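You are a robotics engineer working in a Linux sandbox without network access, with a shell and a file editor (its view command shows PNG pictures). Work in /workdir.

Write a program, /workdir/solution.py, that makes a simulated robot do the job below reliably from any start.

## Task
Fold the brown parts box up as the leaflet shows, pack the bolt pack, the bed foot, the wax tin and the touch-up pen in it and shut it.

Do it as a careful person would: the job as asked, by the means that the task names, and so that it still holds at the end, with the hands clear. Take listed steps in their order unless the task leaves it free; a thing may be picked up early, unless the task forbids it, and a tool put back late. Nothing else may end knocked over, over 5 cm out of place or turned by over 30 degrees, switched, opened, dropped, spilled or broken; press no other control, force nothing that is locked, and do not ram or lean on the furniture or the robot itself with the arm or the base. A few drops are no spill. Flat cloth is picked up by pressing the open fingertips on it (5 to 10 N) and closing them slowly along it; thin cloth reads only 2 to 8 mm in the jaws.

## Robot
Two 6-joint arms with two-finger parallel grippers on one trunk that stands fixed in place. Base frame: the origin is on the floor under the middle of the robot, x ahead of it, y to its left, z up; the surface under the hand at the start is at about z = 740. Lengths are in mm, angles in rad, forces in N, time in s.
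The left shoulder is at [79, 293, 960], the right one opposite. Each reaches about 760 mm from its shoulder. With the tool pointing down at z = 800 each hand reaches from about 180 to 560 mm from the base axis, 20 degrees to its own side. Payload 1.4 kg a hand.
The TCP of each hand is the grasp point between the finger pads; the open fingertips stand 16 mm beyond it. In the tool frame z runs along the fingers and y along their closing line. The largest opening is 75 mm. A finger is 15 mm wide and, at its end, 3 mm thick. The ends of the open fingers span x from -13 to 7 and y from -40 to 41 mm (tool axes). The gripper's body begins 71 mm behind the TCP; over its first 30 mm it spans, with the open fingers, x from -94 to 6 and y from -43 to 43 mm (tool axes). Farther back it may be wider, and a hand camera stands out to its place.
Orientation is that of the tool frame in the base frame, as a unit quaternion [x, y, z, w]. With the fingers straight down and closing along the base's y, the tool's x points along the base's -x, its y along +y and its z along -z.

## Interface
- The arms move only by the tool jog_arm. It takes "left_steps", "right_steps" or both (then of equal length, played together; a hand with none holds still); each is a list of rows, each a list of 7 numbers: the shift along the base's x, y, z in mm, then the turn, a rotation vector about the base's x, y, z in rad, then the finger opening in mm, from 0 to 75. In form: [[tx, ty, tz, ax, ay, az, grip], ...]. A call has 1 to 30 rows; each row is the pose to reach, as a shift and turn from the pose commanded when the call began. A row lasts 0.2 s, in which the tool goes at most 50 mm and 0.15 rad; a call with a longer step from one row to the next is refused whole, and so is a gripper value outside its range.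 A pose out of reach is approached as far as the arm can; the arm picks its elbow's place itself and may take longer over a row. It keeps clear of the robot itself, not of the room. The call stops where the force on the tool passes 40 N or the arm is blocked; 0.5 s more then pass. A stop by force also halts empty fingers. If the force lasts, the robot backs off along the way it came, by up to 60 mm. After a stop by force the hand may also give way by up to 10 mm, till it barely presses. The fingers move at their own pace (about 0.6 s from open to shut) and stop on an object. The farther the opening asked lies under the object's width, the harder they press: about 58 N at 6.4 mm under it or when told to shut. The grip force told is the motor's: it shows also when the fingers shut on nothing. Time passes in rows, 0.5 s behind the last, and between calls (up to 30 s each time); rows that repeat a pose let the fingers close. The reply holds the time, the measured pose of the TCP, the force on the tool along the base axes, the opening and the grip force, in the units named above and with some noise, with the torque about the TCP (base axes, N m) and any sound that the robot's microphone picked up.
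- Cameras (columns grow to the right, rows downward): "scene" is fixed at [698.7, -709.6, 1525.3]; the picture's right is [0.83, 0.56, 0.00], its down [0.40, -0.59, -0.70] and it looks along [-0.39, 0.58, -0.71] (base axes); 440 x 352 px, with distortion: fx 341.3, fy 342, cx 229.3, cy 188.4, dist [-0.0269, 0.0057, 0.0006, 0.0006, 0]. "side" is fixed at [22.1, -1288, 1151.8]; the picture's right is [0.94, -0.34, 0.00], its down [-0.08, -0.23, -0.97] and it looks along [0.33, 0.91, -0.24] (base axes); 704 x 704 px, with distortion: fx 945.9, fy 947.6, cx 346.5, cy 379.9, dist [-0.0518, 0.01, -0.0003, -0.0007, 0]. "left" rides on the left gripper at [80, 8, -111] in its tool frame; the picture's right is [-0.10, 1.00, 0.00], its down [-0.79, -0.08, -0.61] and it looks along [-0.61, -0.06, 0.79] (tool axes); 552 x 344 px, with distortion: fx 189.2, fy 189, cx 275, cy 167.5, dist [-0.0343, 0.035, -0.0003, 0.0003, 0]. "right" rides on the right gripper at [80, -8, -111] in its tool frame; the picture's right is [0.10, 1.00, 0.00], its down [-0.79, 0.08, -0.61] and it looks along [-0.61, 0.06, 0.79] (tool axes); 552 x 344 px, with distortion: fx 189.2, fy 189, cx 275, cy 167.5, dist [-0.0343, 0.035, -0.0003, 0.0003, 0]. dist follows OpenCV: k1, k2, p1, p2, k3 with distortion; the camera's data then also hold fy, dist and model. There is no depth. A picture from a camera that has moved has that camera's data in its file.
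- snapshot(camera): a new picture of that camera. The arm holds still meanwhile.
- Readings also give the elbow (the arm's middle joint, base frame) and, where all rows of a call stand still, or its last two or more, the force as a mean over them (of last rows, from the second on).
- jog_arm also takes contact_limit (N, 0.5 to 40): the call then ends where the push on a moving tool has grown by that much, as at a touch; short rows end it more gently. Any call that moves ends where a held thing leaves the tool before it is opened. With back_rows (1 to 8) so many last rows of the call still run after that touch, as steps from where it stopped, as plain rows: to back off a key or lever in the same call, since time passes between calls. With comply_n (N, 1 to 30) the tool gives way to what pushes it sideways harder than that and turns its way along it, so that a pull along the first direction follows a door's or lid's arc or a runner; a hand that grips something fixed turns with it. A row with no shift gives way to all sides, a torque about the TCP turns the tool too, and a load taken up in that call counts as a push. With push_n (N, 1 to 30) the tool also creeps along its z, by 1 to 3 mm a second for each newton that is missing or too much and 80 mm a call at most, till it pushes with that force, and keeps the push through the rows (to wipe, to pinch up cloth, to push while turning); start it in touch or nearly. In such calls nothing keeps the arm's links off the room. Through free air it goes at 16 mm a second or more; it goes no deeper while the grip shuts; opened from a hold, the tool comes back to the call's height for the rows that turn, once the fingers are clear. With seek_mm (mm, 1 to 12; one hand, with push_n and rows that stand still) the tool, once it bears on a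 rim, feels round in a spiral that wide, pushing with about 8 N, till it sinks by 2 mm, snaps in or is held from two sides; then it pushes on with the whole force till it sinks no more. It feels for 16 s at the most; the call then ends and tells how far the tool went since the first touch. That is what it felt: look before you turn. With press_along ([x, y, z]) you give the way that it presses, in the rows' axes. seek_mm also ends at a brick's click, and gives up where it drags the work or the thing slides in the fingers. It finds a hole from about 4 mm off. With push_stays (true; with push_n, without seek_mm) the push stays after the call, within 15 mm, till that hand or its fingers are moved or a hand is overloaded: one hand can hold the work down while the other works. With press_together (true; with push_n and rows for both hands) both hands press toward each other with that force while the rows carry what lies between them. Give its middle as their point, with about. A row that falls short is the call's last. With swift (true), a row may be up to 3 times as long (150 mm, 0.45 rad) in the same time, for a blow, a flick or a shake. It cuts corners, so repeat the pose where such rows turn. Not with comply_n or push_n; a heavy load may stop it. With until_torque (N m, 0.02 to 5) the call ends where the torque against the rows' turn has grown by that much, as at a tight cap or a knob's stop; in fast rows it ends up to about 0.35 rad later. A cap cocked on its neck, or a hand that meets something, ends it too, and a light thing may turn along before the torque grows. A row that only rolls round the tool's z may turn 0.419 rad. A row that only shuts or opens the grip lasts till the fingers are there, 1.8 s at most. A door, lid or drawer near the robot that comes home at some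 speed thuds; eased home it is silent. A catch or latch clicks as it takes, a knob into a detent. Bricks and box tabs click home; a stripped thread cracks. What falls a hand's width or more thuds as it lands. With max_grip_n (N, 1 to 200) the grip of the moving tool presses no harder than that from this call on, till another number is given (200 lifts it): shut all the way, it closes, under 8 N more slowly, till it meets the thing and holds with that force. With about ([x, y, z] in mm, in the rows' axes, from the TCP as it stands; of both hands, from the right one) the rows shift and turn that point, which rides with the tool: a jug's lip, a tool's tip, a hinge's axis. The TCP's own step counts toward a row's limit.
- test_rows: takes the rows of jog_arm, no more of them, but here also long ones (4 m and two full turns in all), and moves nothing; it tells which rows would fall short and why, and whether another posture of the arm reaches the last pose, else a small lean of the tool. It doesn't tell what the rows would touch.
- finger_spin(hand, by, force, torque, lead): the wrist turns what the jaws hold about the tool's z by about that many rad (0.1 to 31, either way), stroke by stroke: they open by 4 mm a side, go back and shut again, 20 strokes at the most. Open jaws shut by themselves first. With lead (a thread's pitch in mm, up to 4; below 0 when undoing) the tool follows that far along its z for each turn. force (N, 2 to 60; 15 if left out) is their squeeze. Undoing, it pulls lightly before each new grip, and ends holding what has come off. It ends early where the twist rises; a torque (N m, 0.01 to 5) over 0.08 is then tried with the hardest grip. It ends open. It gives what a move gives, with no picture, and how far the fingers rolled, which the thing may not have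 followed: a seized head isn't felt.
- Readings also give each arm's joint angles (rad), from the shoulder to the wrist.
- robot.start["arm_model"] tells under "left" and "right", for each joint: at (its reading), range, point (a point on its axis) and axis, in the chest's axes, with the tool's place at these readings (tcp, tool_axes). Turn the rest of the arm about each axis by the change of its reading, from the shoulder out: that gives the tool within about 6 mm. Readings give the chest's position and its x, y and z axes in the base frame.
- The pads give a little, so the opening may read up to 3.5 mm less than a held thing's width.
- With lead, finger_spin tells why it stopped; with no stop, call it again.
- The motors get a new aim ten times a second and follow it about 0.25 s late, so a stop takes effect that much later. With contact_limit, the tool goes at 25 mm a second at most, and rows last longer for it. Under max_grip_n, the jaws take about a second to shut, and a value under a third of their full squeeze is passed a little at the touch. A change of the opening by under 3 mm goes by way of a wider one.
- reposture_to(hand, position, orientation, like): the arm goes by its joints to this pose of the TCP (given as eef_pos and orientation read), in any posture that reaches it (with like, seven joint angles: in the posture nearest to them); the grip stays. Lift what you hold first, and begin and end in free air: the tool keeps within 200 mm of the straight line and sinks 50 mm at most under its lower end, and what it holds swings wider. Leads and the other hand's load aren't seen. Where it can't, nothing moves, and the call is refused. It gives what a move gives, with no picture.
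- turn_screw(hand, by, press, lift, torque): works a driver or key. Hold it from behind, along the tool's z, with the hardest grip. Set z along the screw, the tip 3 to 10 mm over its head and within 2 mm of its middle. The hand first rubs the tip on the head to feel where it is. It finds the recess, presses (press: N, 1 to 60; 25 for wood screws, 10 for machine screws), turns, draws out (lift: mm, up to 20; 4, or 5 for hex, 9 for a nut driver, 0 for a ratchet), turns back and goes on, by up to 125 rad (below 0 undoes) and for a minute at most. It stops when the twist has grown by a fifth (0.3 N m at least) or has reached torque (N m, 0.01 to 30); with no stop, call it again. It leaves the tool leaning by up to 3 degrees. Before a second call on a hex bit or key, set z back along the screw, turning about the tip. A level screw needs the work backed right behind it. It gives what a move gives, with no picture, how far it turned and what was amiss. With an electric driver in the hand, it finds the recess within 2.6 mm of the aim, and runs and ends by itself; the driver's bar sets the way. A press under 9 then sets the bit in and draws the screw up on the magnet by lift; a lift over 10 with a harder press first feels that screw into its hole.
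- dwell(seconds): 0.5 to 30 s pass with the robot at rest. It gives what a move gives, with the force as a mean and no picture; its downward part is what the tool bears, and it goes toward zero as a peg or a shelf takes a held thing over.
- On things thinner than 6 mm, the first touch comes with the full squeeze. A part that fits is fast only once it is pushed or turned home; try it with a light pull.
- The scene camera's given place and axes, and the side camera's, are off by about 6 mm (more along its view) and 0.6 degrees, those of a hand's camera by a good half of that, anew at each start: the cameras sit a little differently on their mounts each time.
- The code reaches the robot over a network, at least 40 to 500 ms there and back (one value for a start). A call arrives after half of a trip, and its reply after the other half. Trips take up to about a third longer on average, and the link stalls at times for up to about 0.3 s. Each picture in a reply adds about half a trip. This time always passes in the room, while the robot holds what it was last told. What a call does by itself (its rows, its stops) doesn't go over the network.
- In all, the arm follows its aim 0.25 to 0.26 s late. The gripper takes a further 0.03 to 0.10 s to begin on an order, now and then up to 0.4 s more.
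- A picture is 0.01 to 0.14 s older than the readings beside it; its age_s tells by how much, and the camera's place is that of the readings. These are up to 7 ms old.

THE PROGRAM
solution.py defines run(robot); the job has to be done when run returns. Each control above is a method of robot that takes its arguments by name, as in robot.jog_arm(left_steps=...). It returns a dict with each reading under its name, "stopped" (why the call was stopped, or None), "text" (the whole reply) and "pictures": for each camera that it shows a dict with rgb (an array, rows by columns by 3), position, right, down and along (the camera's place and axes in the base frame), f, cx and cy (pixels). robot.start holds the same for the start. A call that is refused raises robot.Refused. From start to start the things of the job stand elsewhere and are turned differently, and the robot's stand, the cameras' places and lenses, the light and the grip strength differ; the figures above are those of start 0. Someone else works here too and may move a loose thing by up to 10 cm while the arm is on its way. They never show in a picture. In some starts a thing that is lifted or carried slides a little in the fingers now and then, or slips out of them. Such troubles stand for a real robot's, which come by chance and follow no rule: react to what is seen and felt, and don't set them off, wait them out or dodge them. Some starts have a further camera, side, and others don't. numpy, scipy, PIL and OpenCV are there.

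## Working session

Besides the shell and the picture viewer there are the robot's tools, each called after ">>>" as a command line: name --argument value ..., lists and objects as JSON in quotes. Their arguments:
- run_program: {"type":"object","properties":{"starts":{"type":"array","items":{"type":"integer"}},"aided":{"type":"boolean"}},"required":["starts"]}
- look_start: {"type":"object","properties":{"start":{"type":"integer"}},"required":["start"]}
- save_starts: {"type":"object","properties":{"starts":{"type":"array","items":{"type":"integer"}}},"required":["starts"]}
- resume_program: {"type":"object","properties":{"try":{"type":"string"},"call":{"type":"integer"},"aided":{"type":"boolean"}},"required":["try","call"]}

Start 0 reads:
time_s: 0.0
left_eef_pos: [355.3, 173.1, 952.5]
left_orientation: [0.001, 1.0, 0.002, 0.001]
left_wrist_force: [-0.1, -0.4, -0.1]
left_wrist_torque: [-0.04, 0.0, -0.02]
left_opening: 74.9
left_grip_force: 0.0
left_joint angles: [0.36, 0.347, 0.0, 1.524, 1.269, 1.574, 0.358]
left_elbow: [163.7, 263.2, 1208.1]
right_eef_pos: [352.6, -176.6, 952.3]
right_orientation: [-0.001, 1.0, 0.002, 0.0]
right_wrist_force: [0.2, 0.0, -0.1]
right_wrist_torque: [0.02, -0.03, -0.01]
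right_opening: 75.0
right_grip_force: 0.0
right_joint angles: [0.351, 0.335, 0.0, 1.543, 1.264, 1.567, 0.349]
right_elbow: [157.9, -258.6, 1209.7]
chest position: [-0.1, 0.1, 959.9]
chest axes: [[1.0, -0.0004, 0.0], [0.0004, 1.0, 0.0], [0.0, 0.0, 1.0]]
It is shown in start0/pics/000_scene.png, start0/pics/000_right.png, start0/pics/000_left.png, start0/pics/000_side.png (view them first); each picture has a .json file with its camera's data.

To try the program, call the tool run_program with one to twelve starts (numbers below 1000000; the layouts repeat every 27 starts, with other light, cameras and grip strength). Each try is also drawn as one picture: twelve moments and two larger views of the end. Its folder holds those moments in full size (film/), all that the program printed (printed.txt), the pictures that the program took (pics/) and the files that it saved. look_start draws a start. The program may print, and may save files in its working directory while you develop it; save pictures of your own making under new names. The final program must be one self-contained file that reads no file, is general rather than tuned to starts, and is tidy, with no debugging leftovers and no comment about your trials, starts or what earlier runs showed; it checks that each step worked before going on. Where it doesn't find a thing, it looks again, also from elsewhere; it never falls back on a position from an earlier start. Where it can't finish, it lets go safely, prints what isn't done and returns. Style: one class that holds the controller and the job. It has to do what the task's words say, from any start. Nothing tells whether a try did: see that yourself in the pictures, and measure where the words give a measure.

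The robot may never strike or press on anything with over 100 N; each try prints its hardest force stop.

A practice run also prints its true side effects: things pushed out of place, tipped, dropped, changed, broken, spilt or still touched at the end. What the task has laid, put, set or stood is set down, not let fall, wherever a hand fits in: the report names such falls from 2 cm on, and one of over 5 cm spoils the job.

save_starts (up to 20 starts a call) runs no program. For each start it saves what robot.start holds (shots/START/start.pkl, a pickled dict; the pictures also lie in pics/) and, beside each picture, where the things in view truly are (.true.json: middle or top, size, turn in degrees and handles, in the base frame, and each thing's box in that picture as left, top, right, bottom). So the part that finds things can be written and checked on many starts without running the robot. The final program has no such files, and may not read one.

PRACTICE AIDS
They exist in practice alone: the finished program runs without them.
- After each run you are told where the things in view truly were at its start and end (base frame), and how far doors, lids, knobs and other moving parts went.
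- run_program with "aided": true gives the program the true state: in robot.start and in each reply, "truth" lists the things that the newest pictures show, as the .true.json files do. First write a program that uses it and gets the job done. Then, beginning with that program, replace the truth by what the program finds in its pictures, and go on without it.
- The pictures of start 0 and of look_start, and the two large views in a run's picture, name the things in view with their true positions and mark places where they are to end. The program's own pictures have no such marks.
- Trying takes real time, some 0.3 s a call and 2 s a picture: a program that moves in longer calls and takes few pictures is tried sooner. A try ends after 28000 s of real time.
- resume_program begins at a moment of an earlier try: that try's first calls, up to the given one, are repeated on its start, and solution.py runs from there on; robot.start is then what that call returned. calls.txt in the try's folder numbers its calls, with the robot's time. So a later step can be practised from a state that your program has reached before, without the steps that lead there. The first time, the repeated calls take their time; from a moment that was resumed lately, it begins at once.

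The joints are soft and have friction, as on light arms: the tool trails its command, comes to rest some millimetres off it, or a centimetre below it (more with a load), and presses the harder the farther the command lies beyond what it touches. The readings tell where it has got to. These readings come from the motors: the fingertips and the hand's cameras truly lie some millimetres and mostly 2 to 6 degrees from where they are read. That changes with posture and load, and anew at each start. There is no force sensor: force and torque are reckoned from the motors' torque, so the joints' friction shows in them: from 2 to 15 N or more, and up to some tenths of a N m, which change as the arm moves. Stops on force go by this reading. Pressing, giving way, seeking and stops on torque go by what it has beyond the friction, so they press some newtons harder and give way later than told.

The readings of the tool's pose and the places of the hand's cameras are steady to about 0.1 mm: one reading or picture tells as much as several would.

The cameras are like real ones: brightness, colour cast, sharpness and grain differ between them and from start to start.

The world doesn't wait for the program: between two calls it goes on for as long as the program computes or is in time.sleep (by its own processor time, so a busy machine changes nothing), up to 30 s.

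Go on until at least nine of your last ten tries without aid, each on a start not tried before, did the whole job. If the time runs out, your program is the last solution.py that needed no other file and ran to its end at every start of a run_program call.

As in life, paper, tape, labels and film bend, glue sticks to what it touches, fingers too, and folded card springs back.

```bash
cd /workdir; ls -laR . | head -50; for f in start0/pics/*.json; do echo $f; cat $f; echo; done; nproc; free -g
```

```text
.:
total 16
drwxr-xr-x  4 agent agent 4096 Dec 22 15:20 .
drwxr-xr-x 22 root  root  4096 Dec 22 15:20 ..
drwxr-xr-x  2 agent agent 4096 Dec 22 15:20 pics
drwxr-xr-x  3 agent agent 4096 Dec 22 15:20 start0

./pics:
total 8
drwxr-xr-x 2 agent agent 4096 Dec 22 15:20 .
drwxr-xr-x 4 agent agent 4096 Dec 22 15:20 ..

./start0:
total 12
drwxr-xr-x 3 agent agent 4096 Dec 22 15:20 .
drwxr-xr-x 4 agent agent 4096 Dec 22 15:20 ..
drwxr-xr-x 2 agent agent 4096 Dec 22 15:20 pics

./start0/pics:
total 1384
drwxr-xr-x 2 agent agent   4096 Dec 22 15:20 .
drwxr-xr-x 3 agent agent   4096 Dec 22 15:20 ..
-rw-r--r-- 1 agent agent    273 Jan  1  1970 000_left.json
-rw-r--r-- 1 agent agent 258141 Jan  1  1970 000_left.png
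-rw-r--r-- 1 agent agent    274 Jan  1  1970 000_right.json
-rw-r--r-- 1 agent agent 265703 Jan  1  1970 000_right.png
-rw-r--r-- 1 agent agent    272 Jan  1  1970 000_scene.json
-rw-r--r-- 1 agent agent 251904 Jan  1  1970 000_scene.png
-rw-r--r-- 1 agent agent    275 Jan  1  1970 000_side.json
-rw-r--r-- 1 agent agent 608424 Jan  1  1970 000_side.png
start0/pics/000_left.json
{"position": [274.2, 180.6, 1063.2], "right": [0.0986, 0.9951, 0.003], "down": [0.7865, -0.0797, 0.6124], "along": [0.6097, -0.058, -0.7906], "f": 189.2, "cx": 275.0, "cy": 167.5, "fy": 189.0, "dist": [-0.0343, 0.035, -0.0003, 0.0003, 0], "model": "radial", "age_s": 0.024}
start0/pics/000_right.json
{"position": [272.2, -184.5, 1063.4], "right": [-0.0995, 0.995, 0.0047], "down": [0.7882, 0.0759, 0.6107], "along": [0.6073, 0.0645, -0.7918], "f": 189.2, "cx": 275.0, "cy": 167.5, "fy": 189.0, "dist": [-0.0343, 0.035, -0.0003, 0.0003, 0], "model": "radial", "age_s": 0.033}
start0/pics/000_scene.json
{"position": [698.7, -709.6, 1525.3], "right": [0.8272, 0.5619, 0.0], "down": [0.4018, -0.5915, -0.6991], "along": [-0.3928, 0.5783, -0.715], "f": 341.3, "cx": 229.3, "cy": 188.4, "fy": 342.0, "dist": [-0.0269, 0.0057, 0.0006, 0.0006, 0], "model": "radial", "age_s": 0.09}
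start0/pics/000_side.json
{"position": [22.1, -1288.0, 1151.8], "right": [0.9399, -0.3415, 0.0], "down": [-0.0818, -0.2251, -0.9709], "along": [0.3315, 0.9125, -0.2395], "f": 945.9, "cx": 346.5, "cy": 379.9, "fy": 947.6, "dist": [-0.0518, 0.01, -0.0003, -0.0007, 0], "model": "radial", "age_s": 0.084}
2
               total        used        free      shared  buff/cache   available
Mem:               3           0           3           0           0           3
Swap:              0           0           0
```

View /workdir/start0/pics/000_scene.png

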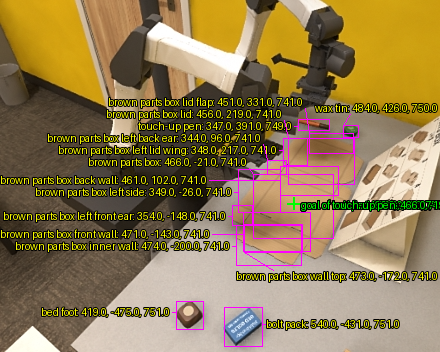

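View /workdir/start0/pics/000_right.png

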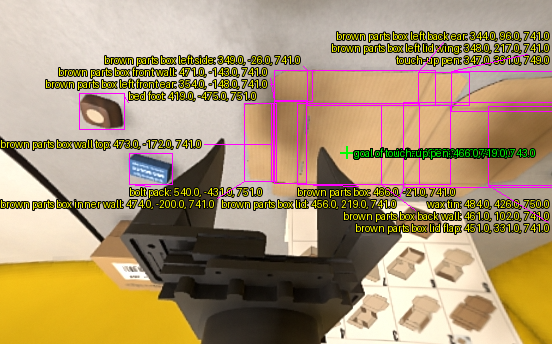

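View /workdir/start0/pics/000_left.png

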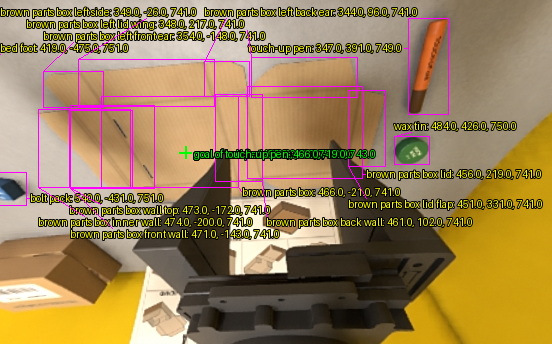

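View /workdir/start0/pics/000_side.png

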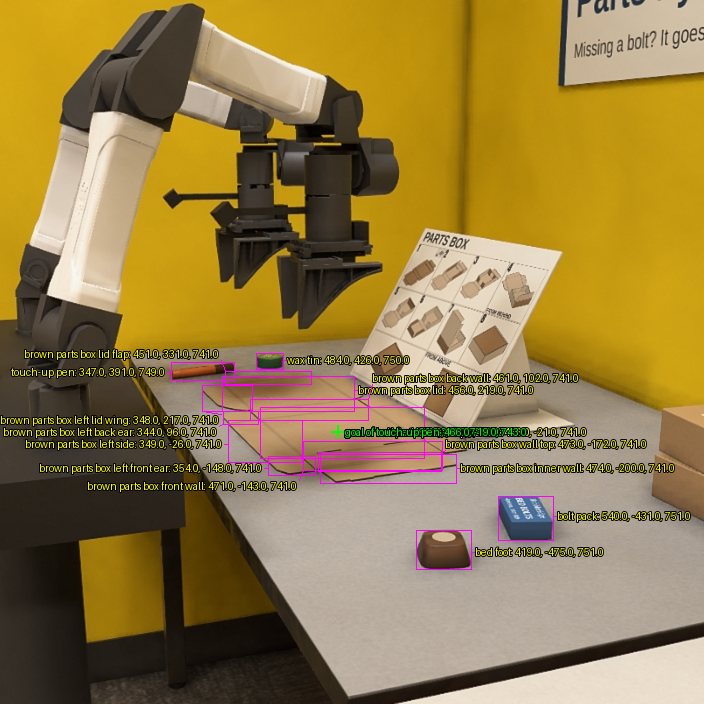

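>>> save_starts --starts '[0,1,2,3,4,5,6,7,8,9,10,11,12,13,14,15,16,17,18,19]'

```text
shots/0: start.pkl, pics/000_scene.true.json, pics/000_right.true.json, pics/000_left.true.json, pics/000_side.true.json
shots/1: start.pkl, pics/000_scene.true.json, pics/000_right.true.json, pics/000_left.true.json, pics/000_side.true.json
shots/2: start.pkl, pics/000_scene.true.json, pics/000_right.true.json, pics/000_left.true.json, pics/000_side.true.json
shots/3: start.pkl, pics/000_scene.true.json, pics/000_right.true.json, pics/000_left.true.json, pics/000_side.true.json
shots/4: start.pkl, pics/000_scene.true.json, pics/000_right.true.json, pics/000_left.true.json, pics/000_side.true.json
shots/5: start.pkl, pics/000_scene.true.json, pics/000_right.true.json, pics/000_left.true.json, pics/000_side.true.json
shots/6: start.pkl, pics/000_scene.true.json, pics/000_right.true.json, pics/000_left.true.json, pics/000_side.true.json
shots/7: start.pkl, pics/000_scene.true.json, pics/000_right.true.json, pics/000_left.true.json, pics/000_side.true.json
shots/8: start.pkl, pics/000_scene.true.json, pics/000_right.true.json, pics/000_left.true.json, pics/000_side.true.json
shots/9: start.pkl, pics/000_scene.true.json, pics/000_right.true.json, pics/000_left.true.json, pics/000_side.true.json
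shots/10: start.pkl, pics/000_scene.true.json, pics/000_right.true.json, pics/000_left.true.json, pics/000_side.true.json
shots/11: start.pkl, pics/000_scene.true.json, pics/000_right.true.json, pics/000_left.true.json, pics/000_side.true.json
shots/12: start.pkl, pics/000_scene.true.json, pics/000_right.true.json, pics/000_left.true.json, pics/000_side.true.json
shots/13: start.pkl, pics/000_scene.true.json, pics/000_right.true.json, pics/000_left.true.json, pics/000_side.true.json
shots/14: start.pkl, pics/000_scene.true.json, pics/000_right.true.json, pics/000_left.true.json, pics/000_side.true.json
shots/15: start.pkl, pics/000_scene.true.json, pics/000_right.true.json, pics/000_left.true.json, pics/000_side.true.json
shots/16: start.pkl, pics/000_scene.true.json, pics/000_right.true.json, pics/000_left.true.json, pics/000_side.true.json
shots/17: start.pkl, pics/000_scene.true.json, pics/000_right.true.json, pics/000_left.true.json, pics/000_side.true.json
shots/18: start.pkl, pics/000_scene.true.json, pics/000_right.true.json, pics/000_left.true.json, pics/000_side.true.json
shots/19: start.pkl, pics/000_scene.true.json, pics/000_right.true.json, pics/000_left.true.json, pics/000_side.true.json
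```

>>> save_starts --starts '[20,21,22,23,24,25,26]'

```text
shots/20: start.pkl, pics/000_scene.true.json, pics/000_right.true.json, pics/000_left.true.json, pics/000_side.true.json
shots/21: start.pkl, pics/000_scene.true.json, pics/000_right.true.json, pics/000_left.true.json, pics/000_side.true.json
shots/22: start.pkl, pics/000_scene.true.json, pics/000_right.true.json, pics/000_left.true.json, pics/000_side.true.json
shots/23: start.pkl, pics/000_scene.true.json, pics/000_right.true.json, pics/000_left.true.json, pics/000_side.true.json
shots/24: start.pkl, pics/000_scene.true.json, pics/000_right.true.json, pics/000_left.true.json, pics/000_side.true.json
shots/25: start.pkl, pics/000_scene.true.json, pics/000_right.true.json, pics/000_left.true.json, pics/000_side.true.json
shots/26: start.pkl, pics/000_scene.true.json, pics/000_right.true.json, pics/000_left.true.json, pics/000_side.true.json
```

```bash
cd /workdir; ls -la shots/0 shots/0/pics; cat shots/0/pics/000_scene.true.json; echo; python3 -c "
import pickle
d=pickle.load(open('shots/0/start.pkl','rb'))
for k,v in d.items():
    if k=='pictures':
        for c,p in v.items(): print(c,{a:(b if a!='rgb' else b.shape) for a,b in p.items()})
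    else: print(k,':',v)
"; python3 -c "import cv2,scipy,numpy;print(cv2.__version__,scipy.__version__,numpy.__version__)"; pip list 2>/dev/null
```

```text
shots/0:
total 3036
drwxr-xr-x  3 agent agent    4096 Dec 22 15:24 .
drwxr-xr-x 29 agent agent    4096 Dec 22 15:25 ..
drwxr-xr-x  2 agent agent    4096 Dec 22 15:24 pics
-rw-r--r--  1 agent agent 3096333 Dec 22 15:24 start.pkl

shots/0/pics:
total 1356
drwxr-xr-x 2 agent agent   4096 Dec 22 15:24 .
drwxr-xr-x 3 agent agent   4096 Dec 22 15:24 ..
-rw-r--r-- 1 agent agent    273 Jan  1  1970 000_left.json
-rw-r--r-- 1 agent agent 240053 Jan  1  1970 000_left.png
-rw-r--r-- 1 agent agent   3321 Jan  1  1970 000_left.true.json
-rw-r--r-- 1 agent agent    274 Jan  1  1970 000_right.json
-rw-r--r-- 1 agent agent 246877 Jan  1  1970 000_right.png
-rw-r--r-- 1 agent agent   3328 Jan  1  1970 000_right.true.json
-rw-r--r-- 1 agent agent    272 Jan  1  1970 000_scene.json
-rw-r--r-- 1 agent agent 235206 Jan  1  1970 000_scene.png
-rw-r--r-- 1 agent agent   3336 Jan  1  1970 000_scene.true.json
-rw-r--r-- 1 agent agent    275 Jan  1  1970 000_side.json
-rw-r--r-- 1 agent agent 614460 Jan  1  1970 000_side.png
-rw-r--r-- 1 agent agent   3336 Jan  1  1970 000_side.true.json
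{"time_s": 0.0, "things": [{"name": "brown parts box", "centre": [466.0, -21.0, 741.0], "size": [183.0, 193.0, 3.0], "yaw": 3.0, "tilt": 0, "foot_top_z": [740.0, 743.0], "box": [253, 174, 333, 238]}, {"name": "bolt pack", "centre": [540.0, -431.0, 751.0], "size": [75.0, 45.0, 22.0], "yaw": -109.0, "tilt": 0, "foot_top_z": [740.0, 762.0], "box": [224, 307, 262, 346]}, {"name": "brown parts box inside", "top": [466.0, -19.0, 743.0], "size": [156.0, 156.0], "yaw": 3.0}, {"name": "bed foot", "centre": [419.0, -475.0, 751.0], "size": [52.0, 52.0, 23.0], "yaw": 164.0, "tilt": 0, "foot_top_z": [740.0, 763.0], "box": [176, 301, 203, 329]}, {"name": "wax tin", "centre": [484.0, 426.0, 750.0], "size": [52.0, 52.0, 20.0], "yaw": 46.0, "tilt": 0, "foot_top_z": [740.0, 760.0], "box": [343, 125, 358, 137]}, {"name": "touch-up pen", "centre": [347.0, 391.0, 749.0], "size": [18.0, 17.0, 120.0], "yaw": 100.0, "tilt": 90, "foot_top_z": [740.0, 757.0], "box": [298, 119, 329, 130]}, {"name": "brown parts box left front ear", "centre": [354.0, -148.0, 741.0], "handles": [[366.0, -170.0, 741.0]], "moves": "turns", "axis": [-1.0, -0.04, 0.0], "pivot": [352.0, -119.0, 741.0], "now": -0.0, "shut_open": [90.0, 0.0], "box": [232, 205, 252, 225]}, {"name": "brown parts box left lid wing", "centre": [348.0, 217.0, 741.0], "handles": [[333.0, 228.0, 741.0]], "moves": "turns", "axis": [-0.04, 1.0, 0.0], "pivot": [369.0, 215.0, 741.0], "now": 0.0, "shut_open": [90.0, 0.0], "box": [283, 138, 307, 165]}, {"name": "brown parts box left back ear", "centre": [344.0, 96.0, 741.0], "handles": [[353.0, 118.0, 741.0]], "moves": "turns", "axis": [1.0, 0.04, 0.0], "pivot": [344.0, 67.0, 741.0], "now": 0.0, "shut_open": [90.0, 0.0], "box": [267, 160, 286, 174]}, {"name": "brown parts box lid", "centre": [456.0, 219.0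, 741.0], "moves": "turns", "axis": [1.0, 0.04, 0.0], "pivot": [460.0, 127.0, 741.0], "now": 0.0, "shut_open": [90.0, 0.0], "box": [288, 138, 354, 184]}, {"name": "brown parts box wall top", "centre": [473.0, -172.0, 741.0], "moves": "turns", "axis": [-1.0, -0.04, 0.0], "pivot": [472.0, -168.0, 741.0], "now": -0.0, "shut_open": [90.0, 0.0], "box": [244, 224, 302, 252]}, {"name": "brown parts box inner wall", "centre": [474.0, -200.0, 741.0], "handles": [[475.0, -217.0, 741.0]], "moves": "turns", "axis": [-1.0, -0.04, 0.0], "pivot": [473.0, -175.0, 741.0], "now": 0.0, "shut_open": [90.0, 0.0], "box": [236, 225, 301, 265]}, {"name": "brown parts box front wall", "centre": [471.0, -143.0, 741.0], "moves": "turns", "axis": [-1.0, -0.04, 0.0], "pivot": [470.0, -117.0, 741.0], "now": -0.0, "shut_open": [90.0, 0.0], "box": [243, 212, 310, 251]}, {"name": "brown parts box back wall", "centre": [461.0, 102.0, 741.0], "moves": "turns", "axis": [1.0, 0.04, 0.0], "pivot": [462.0, 76.0, 741.0], "now": -0.0, "shut_open": [90.0, 0.0], "box": [280, 166, 338, 195]}, {"name": "brown parts box left side", "centre": [349.0, -26.0, 741.0], "moves": "turns", "axis": [-0.04, 1.0, 0.0], "pivot": [375.0, -24.0, 741.0], "now": 0.0, "shut_open": [90.0, 0.0], "box": [238, 169, 280, 212]}, {"name": "brown parts box lid flap", "centre": [451.0, 331.0, 741.0], "handles": [[450.0, 345.0, 741.0]], "moves": "turns", "axis": [1.0, 0.04, 0.0], "pivot": [452.0, 310.0, 741.0], "now": 0.0, "shut_open": [90.0, 0.0], "box": [309, 133, 353, 153]}]}
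stopped : None
text : time_s: 0.0
left_eef_pos: [355.3, 173.1, 952.5]
left_orientation: [0.001, 1.0, 0.002, 0.001]
left_wrist_force: [-0.1, -0.4, -0.1]
left_wrist_torque: [-0.04, 0.0, -0.02]
left_opening: 74.9
left_grip_force: 0.0
left_joint angles: [0.36, 0.347, 0.0, 1.524, 1.269, 1.574, 0.358]
left_elbow: [163.7, 263.2, 1208.1]
right_eef_pos: [352.6, -176.6, 952.3]
right_orientation: [-0.001, 1.0, 0.002, 0.0]
right_wrist_force: [0.2, 0.0, -0.1]
right_wrist_torque: [0.02, -0.03, -0.01]
right_opening: 75.0
right_grip_force: 0.0
right_joint angles: [0.351, 0.335, 0.0, 1.543, 1.264, 1.567, 0.349]
right_elbow: [157.9, -258.6, 1209.7]
chest position: [-0.1, 0.1, 959.9]
chest axes: [[1.0, -0.0004, 0.0], [0.0004, 1.0, 0.0], [0.0, 0.0, 1.0]]
time_s : 0.0
left_eef_pos : [355.3, 173.1, 952.5]
left_orientation : [0.001, 1.0, 0.002, 0.001]
left_wrist_force : [-0.1, -0.4, -0.1]
left_wrist_torque : [-0.04, 0.0, -0.02]
left_opening : 74.9
left_grip_force : 0.0
left_joint angles : [0.36, 0.347, 0.0, 1.524, 1.269, 1.574, 0.358]
left_elbow : [163.7, 263.2, 1208.1]
right_eef_pos : [352.6, -176.6, 952.3]
right_orientation : [-0.001, 1.0, 0.002, 0.0]
right_wrist_force : [0.2, 0.0, -0.1]
right_wrist_torque : [0.02, -0.03, -0.01]
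right_opening : 75.0
right_grip_force : 0.0
right_joint angles : [0.351, 0.335, 0.0, 1.543, 1.264, 1.567, 0.349]
right_elbow : [157.9, -258.6, 1209.7]
chest position : [-0.1, 0.1, 959.9]
chest axes : [[1.0, -0.0004, 0.0], [0.0004, 1.0, 0.0], [0.0, 0.0, 1.0]]
scene {'position': array([ 698.7, -709.6, 1525.3]), 'right': array([0.8272, 0.5619, 0.    ]), 'down': array([ 0.4018, -0.5915, -0.6991]), 'along': array([-0.3928,  0.5783, -0.715 ]), 'f': 341.3, 'cx': 229.3, 'cy': 188.4, 'fy': 342.0, 'dist': array([-0.0269,  0.0057,  0.0006,  0.0006,  0.    ]), 'model': 'radial', 'age_s': 0.09, 'rgb': (352, 440, 3)}
right {'position': array([ 272.2, -184.5, 1063.4]), 'right': array([-0.0995,  0.995 ,  0.0047]), 'down': array([0.7882, 0.0759, 0.6107]), 'along': array([ 0.6073,  0.0645, -0.7918]), 'f': 189.2, 'cx': 275.0, 'cy': 167.5, 'fy': 189.0, 'dist': array([-0.0343,  0.035 , -0.0003,  0.0003,  0.    ]), 'model': 'radial', 'age_s': 0.033, 'rgb': (344, 552, 3)}
left {'position': array([ 274.2,  180.6, 1063.2]), 'right': array([0.0986, 0.9951, 0.003 ]), 'down': array([ 0.7865, -0.0797,  0.6124]), 'along': array([ 0.6097, -0.058 , -0.7906]), 'f': 189.2, 'cx': 275.0, 'cy': 167.5, 'fy': 189.0, 'dist': array([-0.0343,  0.035 , -0.0003,  0.0003,  0.    ]), 'model': 'radial', 'age_s': 0.024, 'rgb': (344, 552, 3)}
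side {'position': array([   22.1, -1288. ,  1151.8]), 'right': array([ 0.9399, -0.3415,  0.    ]), 'down': array([-0.0818, -0.2251, -0.9709]), 'along': array([ 0.3315,  0.9125, -0.2395]), 'f': 945.9, 'cx': 346.5, 'cy': 379.9, 'fy': 947.6, 'dist': array([-0.0518,  0.01  , -0.0003, -0.0007,  0.    ]), 'model': 'radial', 'age_s': 0.084, 'rgb': (704, 704, 3)}
arm_model : {'left': {'at': [0.35954, 0.34802, 0.0, 1.5235, 1.26885, 1.57429, 0.35779], 'range': [[-2.58309, 3.01942], [-1.53589, 2.05949], [0.0, 0.0], [0.03491, 3.05433], [-1.53589, 1.53589], [0.03491, 3.10669], [-2.05949, 2.05949]], 'point': [[60.0, 300.0, -40.9], [78.7, 292.9, 0.0], [78.7, 292.9, 0.0], [163.0, 261.3, 248.2], [398.7, 172.7, 232.9], [435.7, 158.8, 158.9], [398.9, 172.8, 123.6]], 'axis': [[0.0, 0.0, -1.0], [0.3518, 0.9361, 0.0], [0.0, 0.0, 0.0], [0.3518, 0.9361, 0.0], [0.3518, 0.9361, 0.0], [0.9361, -0.3518, 0.0012], [-0.0023, -0.0028, 1.0]], 'slides': [False, False, False, False, False, False, False], 'tcp': [355.1, 173.2, -7.5], 'tool_axes': [[-1.0, 0.0018, -0.0023], [0.0018, 1.0, 0.0028], [0.0023, 0.0028, -1.0]]}, 'right': {'at': [0.35029, 0.33493, 0.0, 1.54217, 1.26362, 1.56661, 0.34889], 'range': [[-2.58309, 3.01942], [-1.53589, 2.05949], [0.0, 0.0], [0.03491, 3.05433], [-1.53589, 1.53589], [0.03491, 3.10669], [-2.05949, 2.05949]], 'point': [[60.0, -300.0, -40.9], [78.8, -293.1, 0.0], [78.8, -293.1, 0.0], [160.3, -263.3, 249.3], [396.7, -177.0, 232.7], [433.9, -163.4, 158.7], [396.8, -176.8, 123.4]], 'axis': [[0.0, 0.0, 1.0], [-0.3431, 0.9393, 0.0], [0.0, 0.0, 0.0], [-0.3431, 0.9393, 0.0], [-0.3431, 0.9393, 0.0], [-0.9393, -0.3431, -0.001], [-0.0005, 0.0043, -1.0]], 'slides': [False, False, False, False, False, False, False], 'tcp': [352.7, -176.3, -7.6], 'tool_axes': [[-1.0, -0.0014, 0.0005], [-0.0014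, 1.0, 0.0043], [-0.0005, 0.0043, -1.0]]}}
4.12.0 1.16.1 2.3.5
```

```bash
cd /workdir; mkdir -p v; python3 -c "
import cv2,numpy as np
im=cv2.imread('shots/0/pics/000_side.png')
cv2.imwrite('v/a.png',cv2.resize(im[210:440,330:590],None,fx=5,fy=5,interpolation=cv2.INTER_CUBIC))
im=cv2.imread('shots/0/pics/000_scene.png')
cv2.imwrite('v/b.png',cv2.resize(im,None,fx=3,fy=3,interpolation=cv2.INTER_CUBIC))
a=cv2.imread('shots/0/pics/000_left.png');b=cv2.imread('shots/0/pics/000_right.png')
cv2.imwrite('v/c.png',cv2.resize(np.vstack([a,b]),None,fx=2,fy=2,interpolation=cv2.INTER_CUBIC))
ims=[cv2.imread(f'shots/{i}/pics/000_scene.png') for i in range(27)]+[np.zeros((352,440,3),np.uint8)]
print([i.shape for i in ims])
for k in range(2):
  g=ims[k*16:k*16+16]
  cv2.imwrite(f'v/all{k}.png',np.vstack([np.hstack(g[r*4:r*4+4]) for r in range(len(g)//4)]))
"
python3 -c "
import json
for i in range(27):
    T={}
    for c in ['scene','left','right','side']:
        for t in json.load(open(f'shots/{i}/pics/000_{c}.true.json'))['things']: T[t['name']]=t
    print(i,' | '.join(f\"{n[:5]} {[int(x) for x in T[n]['centre']]} {[int(x) for x in T[n]['size']]} {int(T[n]['yaw'])}\" for n in ['brown parts box','bolt pack','bed foot','wax tin','touch-up pen'] if n in T), len(T))
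"
```

```text
[(352, 440, 3), (352, 440, 3), (352, 440, 3), (352, 440, 3), (352, 440, 3), (352, 440, 3), (352, 440, 3), (352, 440, 3), (352, 440, 3), (352, 440, 3), (352, 440, 3), (352, 440, 3), (352, 440, 3), (352, 440, 3), (352, 440, 3), (352, 440, 3), (352, 440, 3), (352, 440, 3), (352, 440, 3), (352, 440, 3), (352, 440, 3), (352, 440, 3), (352, 440, 3), (352, 440, 3), (352, 440, 3), (352, 440, 3), (352, 440, 3), (352, 440, 3)]
0 brown [466, -21, 741] [183, 193, 3] 3 | bolt  [540, -431, 751] [75, 45, 22] -109 | bed f [419, -475, 751] [52, 52, 23] 164 | wax t [484, 426, 750] [52, 52, 20] 46 | touch [347, 391, 749] [18, 17, 120] 100 16
1 brown [531, -17, 741] [183, 193, 3] 28 | bolt  [497, -391, 751] [75, 45, 22] -147 | bed f [743, -221, 751] [52, 52, 23] -111 | wax t [528, 456, 750] [52, 52, 20] 70 | touch [390, 360, 749] [18, 17, 120] 94 16
2 brown [494, -125, 741] [183, 193, 3] 15 | bolt  [472, -486, 751] [75, 45, 22] 157 | bed f [326, -283, 751] [52, 52, 23] -158 | wax t [566, 278, 750] [52, 52, 20] -16 | touch [409, 302, 749] [18, 17, 120] 92 16
3 brown [546, -4, 741] [183, 193, 3] 12 | bolt  [398, -280, 751] [75, 45, 22] -3 | bed f [539, -370, 751] [52, 52, 23] -142 | wax t [470, 543, 750] [52, 52, 20] -66 | touch [446, 433, 749] [18, 17, 120] 118 16
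4 brown [484, -69, 741] [183, 193, 3] 28 | bolt  [361, -354, 751] [75, 45, 22] 169 | bed f [636, -308, 751] [52, 52, 23] 143 | wax t [659, 95, 750] [52, 52, 20] 94 | touch [525, 301, 749] [18, 17, 120] 93 16
5 brown [477, -34, 741] [183, 193, 3] 13 | bolt  [362, -337, 751] [75, 45, 22] -41 | bed f [517, -426, 751] [52, 52, 23] -96 | wax t [611, 311, 750] [52, 52, 20] -150 | touch [507, 395, 749] [18, 17, 120] 85 16
6 brown [506, 59, 741] [183, 193, 3] 168 | bolt  [591, -433, 751] [75, 45, 22] -99 | bed f [360, -356, 751] [52, 52, 23] -140 | wax t [599, 379, 750] [52, 52, 20] -69 | touch [385, 341, 749] [18, 17, 120] 127 16
7 brown [510, -180, 741] [183, 193, 3] -12 | bolt  [777, -364, 751] [75, 45, 22] 168 | bed f [554, -534, 751] [52, 52, 23] -45 | wax t [598, 286, 750] [52, 52, 20] 89 | touch [492, 261, 749] [18, 17, 120] 84 16
8 brown [503, -5, 741] [183, 193, 3] 27 | bolt  [776, -351, 751] [75, 45, 22] 103 | bed f [409, -373, 751] [52, 52, 23] 28 | wax t [696, 442, 750] [52, 52, 20] -170 | touch [588, 345, 749] [18, 17, 120] 97 16
9 brown [318, -40, 741] [183, 193, 3] 11 | bolt  [678, -277, 751] [75, 45, 22] 43 | bed f [442, -299, 751] [52, 52, 23] 116 | wax t [502, 324, 750] [52, 52, 20] -8 | touch [328, 436, 749] [18, 17, 120] 68 16
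10 brown [478, -180, 741] [183, 193, 3] -8 | bolt  [397, -425, 751] [75, 45, 22] 130 | bed f [763, -470, 751] [52, 52, 23] -43 | wax t [545, 379, 750] [52, 52, 20] -124 | touch [516, 283, 749] [18, 17, 120] 73 16
11 brown [492, 16, 741] [183, 193, 3] 32 | bolt  [715, -306, 751] [75, 45, 22] 132 | bed f [450, -399, 751] [52, 52, 23] 98 | wax t [457, 510, 750] [52, 52, 20] -85 | touch [476, 415, 749] [18, 17, 120] 58 16
12 brown [401, -129, 741] [183, 193, 3] -6 | bolt  [381, -455, 751] [75, 45, 22] -88 | bed f [504, -456, 751] [52, 52, 23] 14 | wax t [473, 306, 750] [52, 52, 20] 84 | touch [280, 379, 749] [18, 17, 120] 120 16
13 brown [497, -41, 741] [183, 193, 3] -26 | bolt  [521, -368, 751] [75, 45, 22] -1 | bed f [401, -446, 751] [52, 52, 23] -60 | wax t [371, 194, 750] [52, 52, 20] -58 | touch [371, 299, 749] [18, 17, 120] 131 16
14 brown [429, 42, 741] [183, 193, 3] -28 | bolt  [653, -380, 751] [75, 45, 22] -151 | bed f [380, -330, 751] [52, 52, 23] -86 | wax t [317, 284, 750] [52, 52, 20] -32 | touch [447, 448, 749] [18, 17, 120] 89 16
15 brown [464, -139, 741] [183, 193, 3] -4 | bolt  [629, -333, 751] [75, 45, 22] -19 | bed f [448, -510, 751] [52, 52, 23] 169 | wax t [312, 259, 750] [52, 52, 20] -12 | touch [438, 349, 749] [18, 17, 120] 116 16
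16 brown [439, -171, 741] [183, 193, 3] 33 | bolt  [529, -482, 751] [75, 45, 22] 102 | bed f [314, -519, 751] [52, 52, 23] 11 | wax t [417, 379, 750] [52, 52, 20] -57 | touch [365, 296, 749] [18, 17, 120] 105 16
17 brown [319, -80, 741] [183, 193, 3] 0 | bolt  [261, -455, 751] [75, 45, 22] -179 | bed f [555, -230, 751] [52, 52, 23] -174 | wax t [555, 91, 750] [52, 52, 20] -40 | touch [295, 347, 749] [18, 17, 120] 89 16
18 brown [396, -133, 741] [183, 193, 3] -25 | bolt  [665, -348, 751] [75, 45, 22] -105 | bed f [546, -393, 751] [52, 52, 23] 45 | wax t [514, 372, 750] [52, 52, 20] 107 | touch [422, 273, 749] [18, 17, 120] 99 16
19 brown [485, -220, 741] [183, 193, 3] 22 | bolt  [538, -541, 751] [75, 45, 22] -25 | bed f [438, -484, 751] [52, 52, 23] 154 | wax t [364, 190, 750] [52, 52, 20] 124 | touch [562, 201, 749] [18, 17, 120] 74 16
20 brown [390, 10, 741] [183, 193, 3] -5 | bolt  [640, -359, 751] [75, 45, 22] 83 | bed f [376, -290, 751] [52, 52, 23] -102 | wax t [506, 474, 750] [52, 52, 20] -141 | touch [358, 450, 749] [18, 17, 120] 121 16
21 brown [406, -161, 741] [183, 193, 3] 13 | bolt  [598, -382, 751] [75, 45, 22] -116 | bed f [464, -422, 751] [52, 52, 23] 81 | wax t [578, 293, 750] [52, 52, 20] -156 | touch [339, 332, 749] [18, 17, 120] 105 16
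22 brown [415, 0, 741] [183, 193, 3] 18 | bolt  [598, -339, 751] [75, 45, 22] -12 | bed f [352, -385, 751] [52, 52, 23] 106 | wax t [612, 327, 750] [52, 52, 20] -178 | touch [479, 389, 749] [18, 17, 120] 105 16
23 brown [507, -58, 741] [183, 193, 3] 2 | bolt  [514, -434, 751] [75, 45, 22] -30 | bed f [378, -322, 751] [52, 52, 23] 94 | wax t [778, 403, 750] [52, 52, 20] -121 | touch [455, 452, 749] [18, 17, 120] 62 16
24 brown [506, -40, 741] [183, 193, 3] 11 | bolt  [646, -363, 751] [75, 45, 22] -176 | bed f [547, -297, 751] [52, 52, 23] -75 | wax t [628, 372, 750] [52, 52, 20] -31 | touch [401, 402, 749] [18, 17, 120] 121 16
25 brown [538, -177, 741] [183, 193, 3] 15 | bolt  [634, -533, 751] [75, 45, 22] 111 | bed f [366, -356, 751] [52, 52, 23] -28 | wax t [551, 286, 750] [52, 52, 20] 28 | touch [531, 354, 749] [18, 17, 120] 91 16
26 brown [379, 116, 741] [183, 193, 3] 162 | bolt  [659, -207, 751] [75, 45, 22] 8 | bed f [482, -290, 751] [52, 52, 23] -94 | wax t [345, 539, 750] [52, 52, 20] 41 | touch [382, 400, 749] [18, 17, 120] 122 14
```

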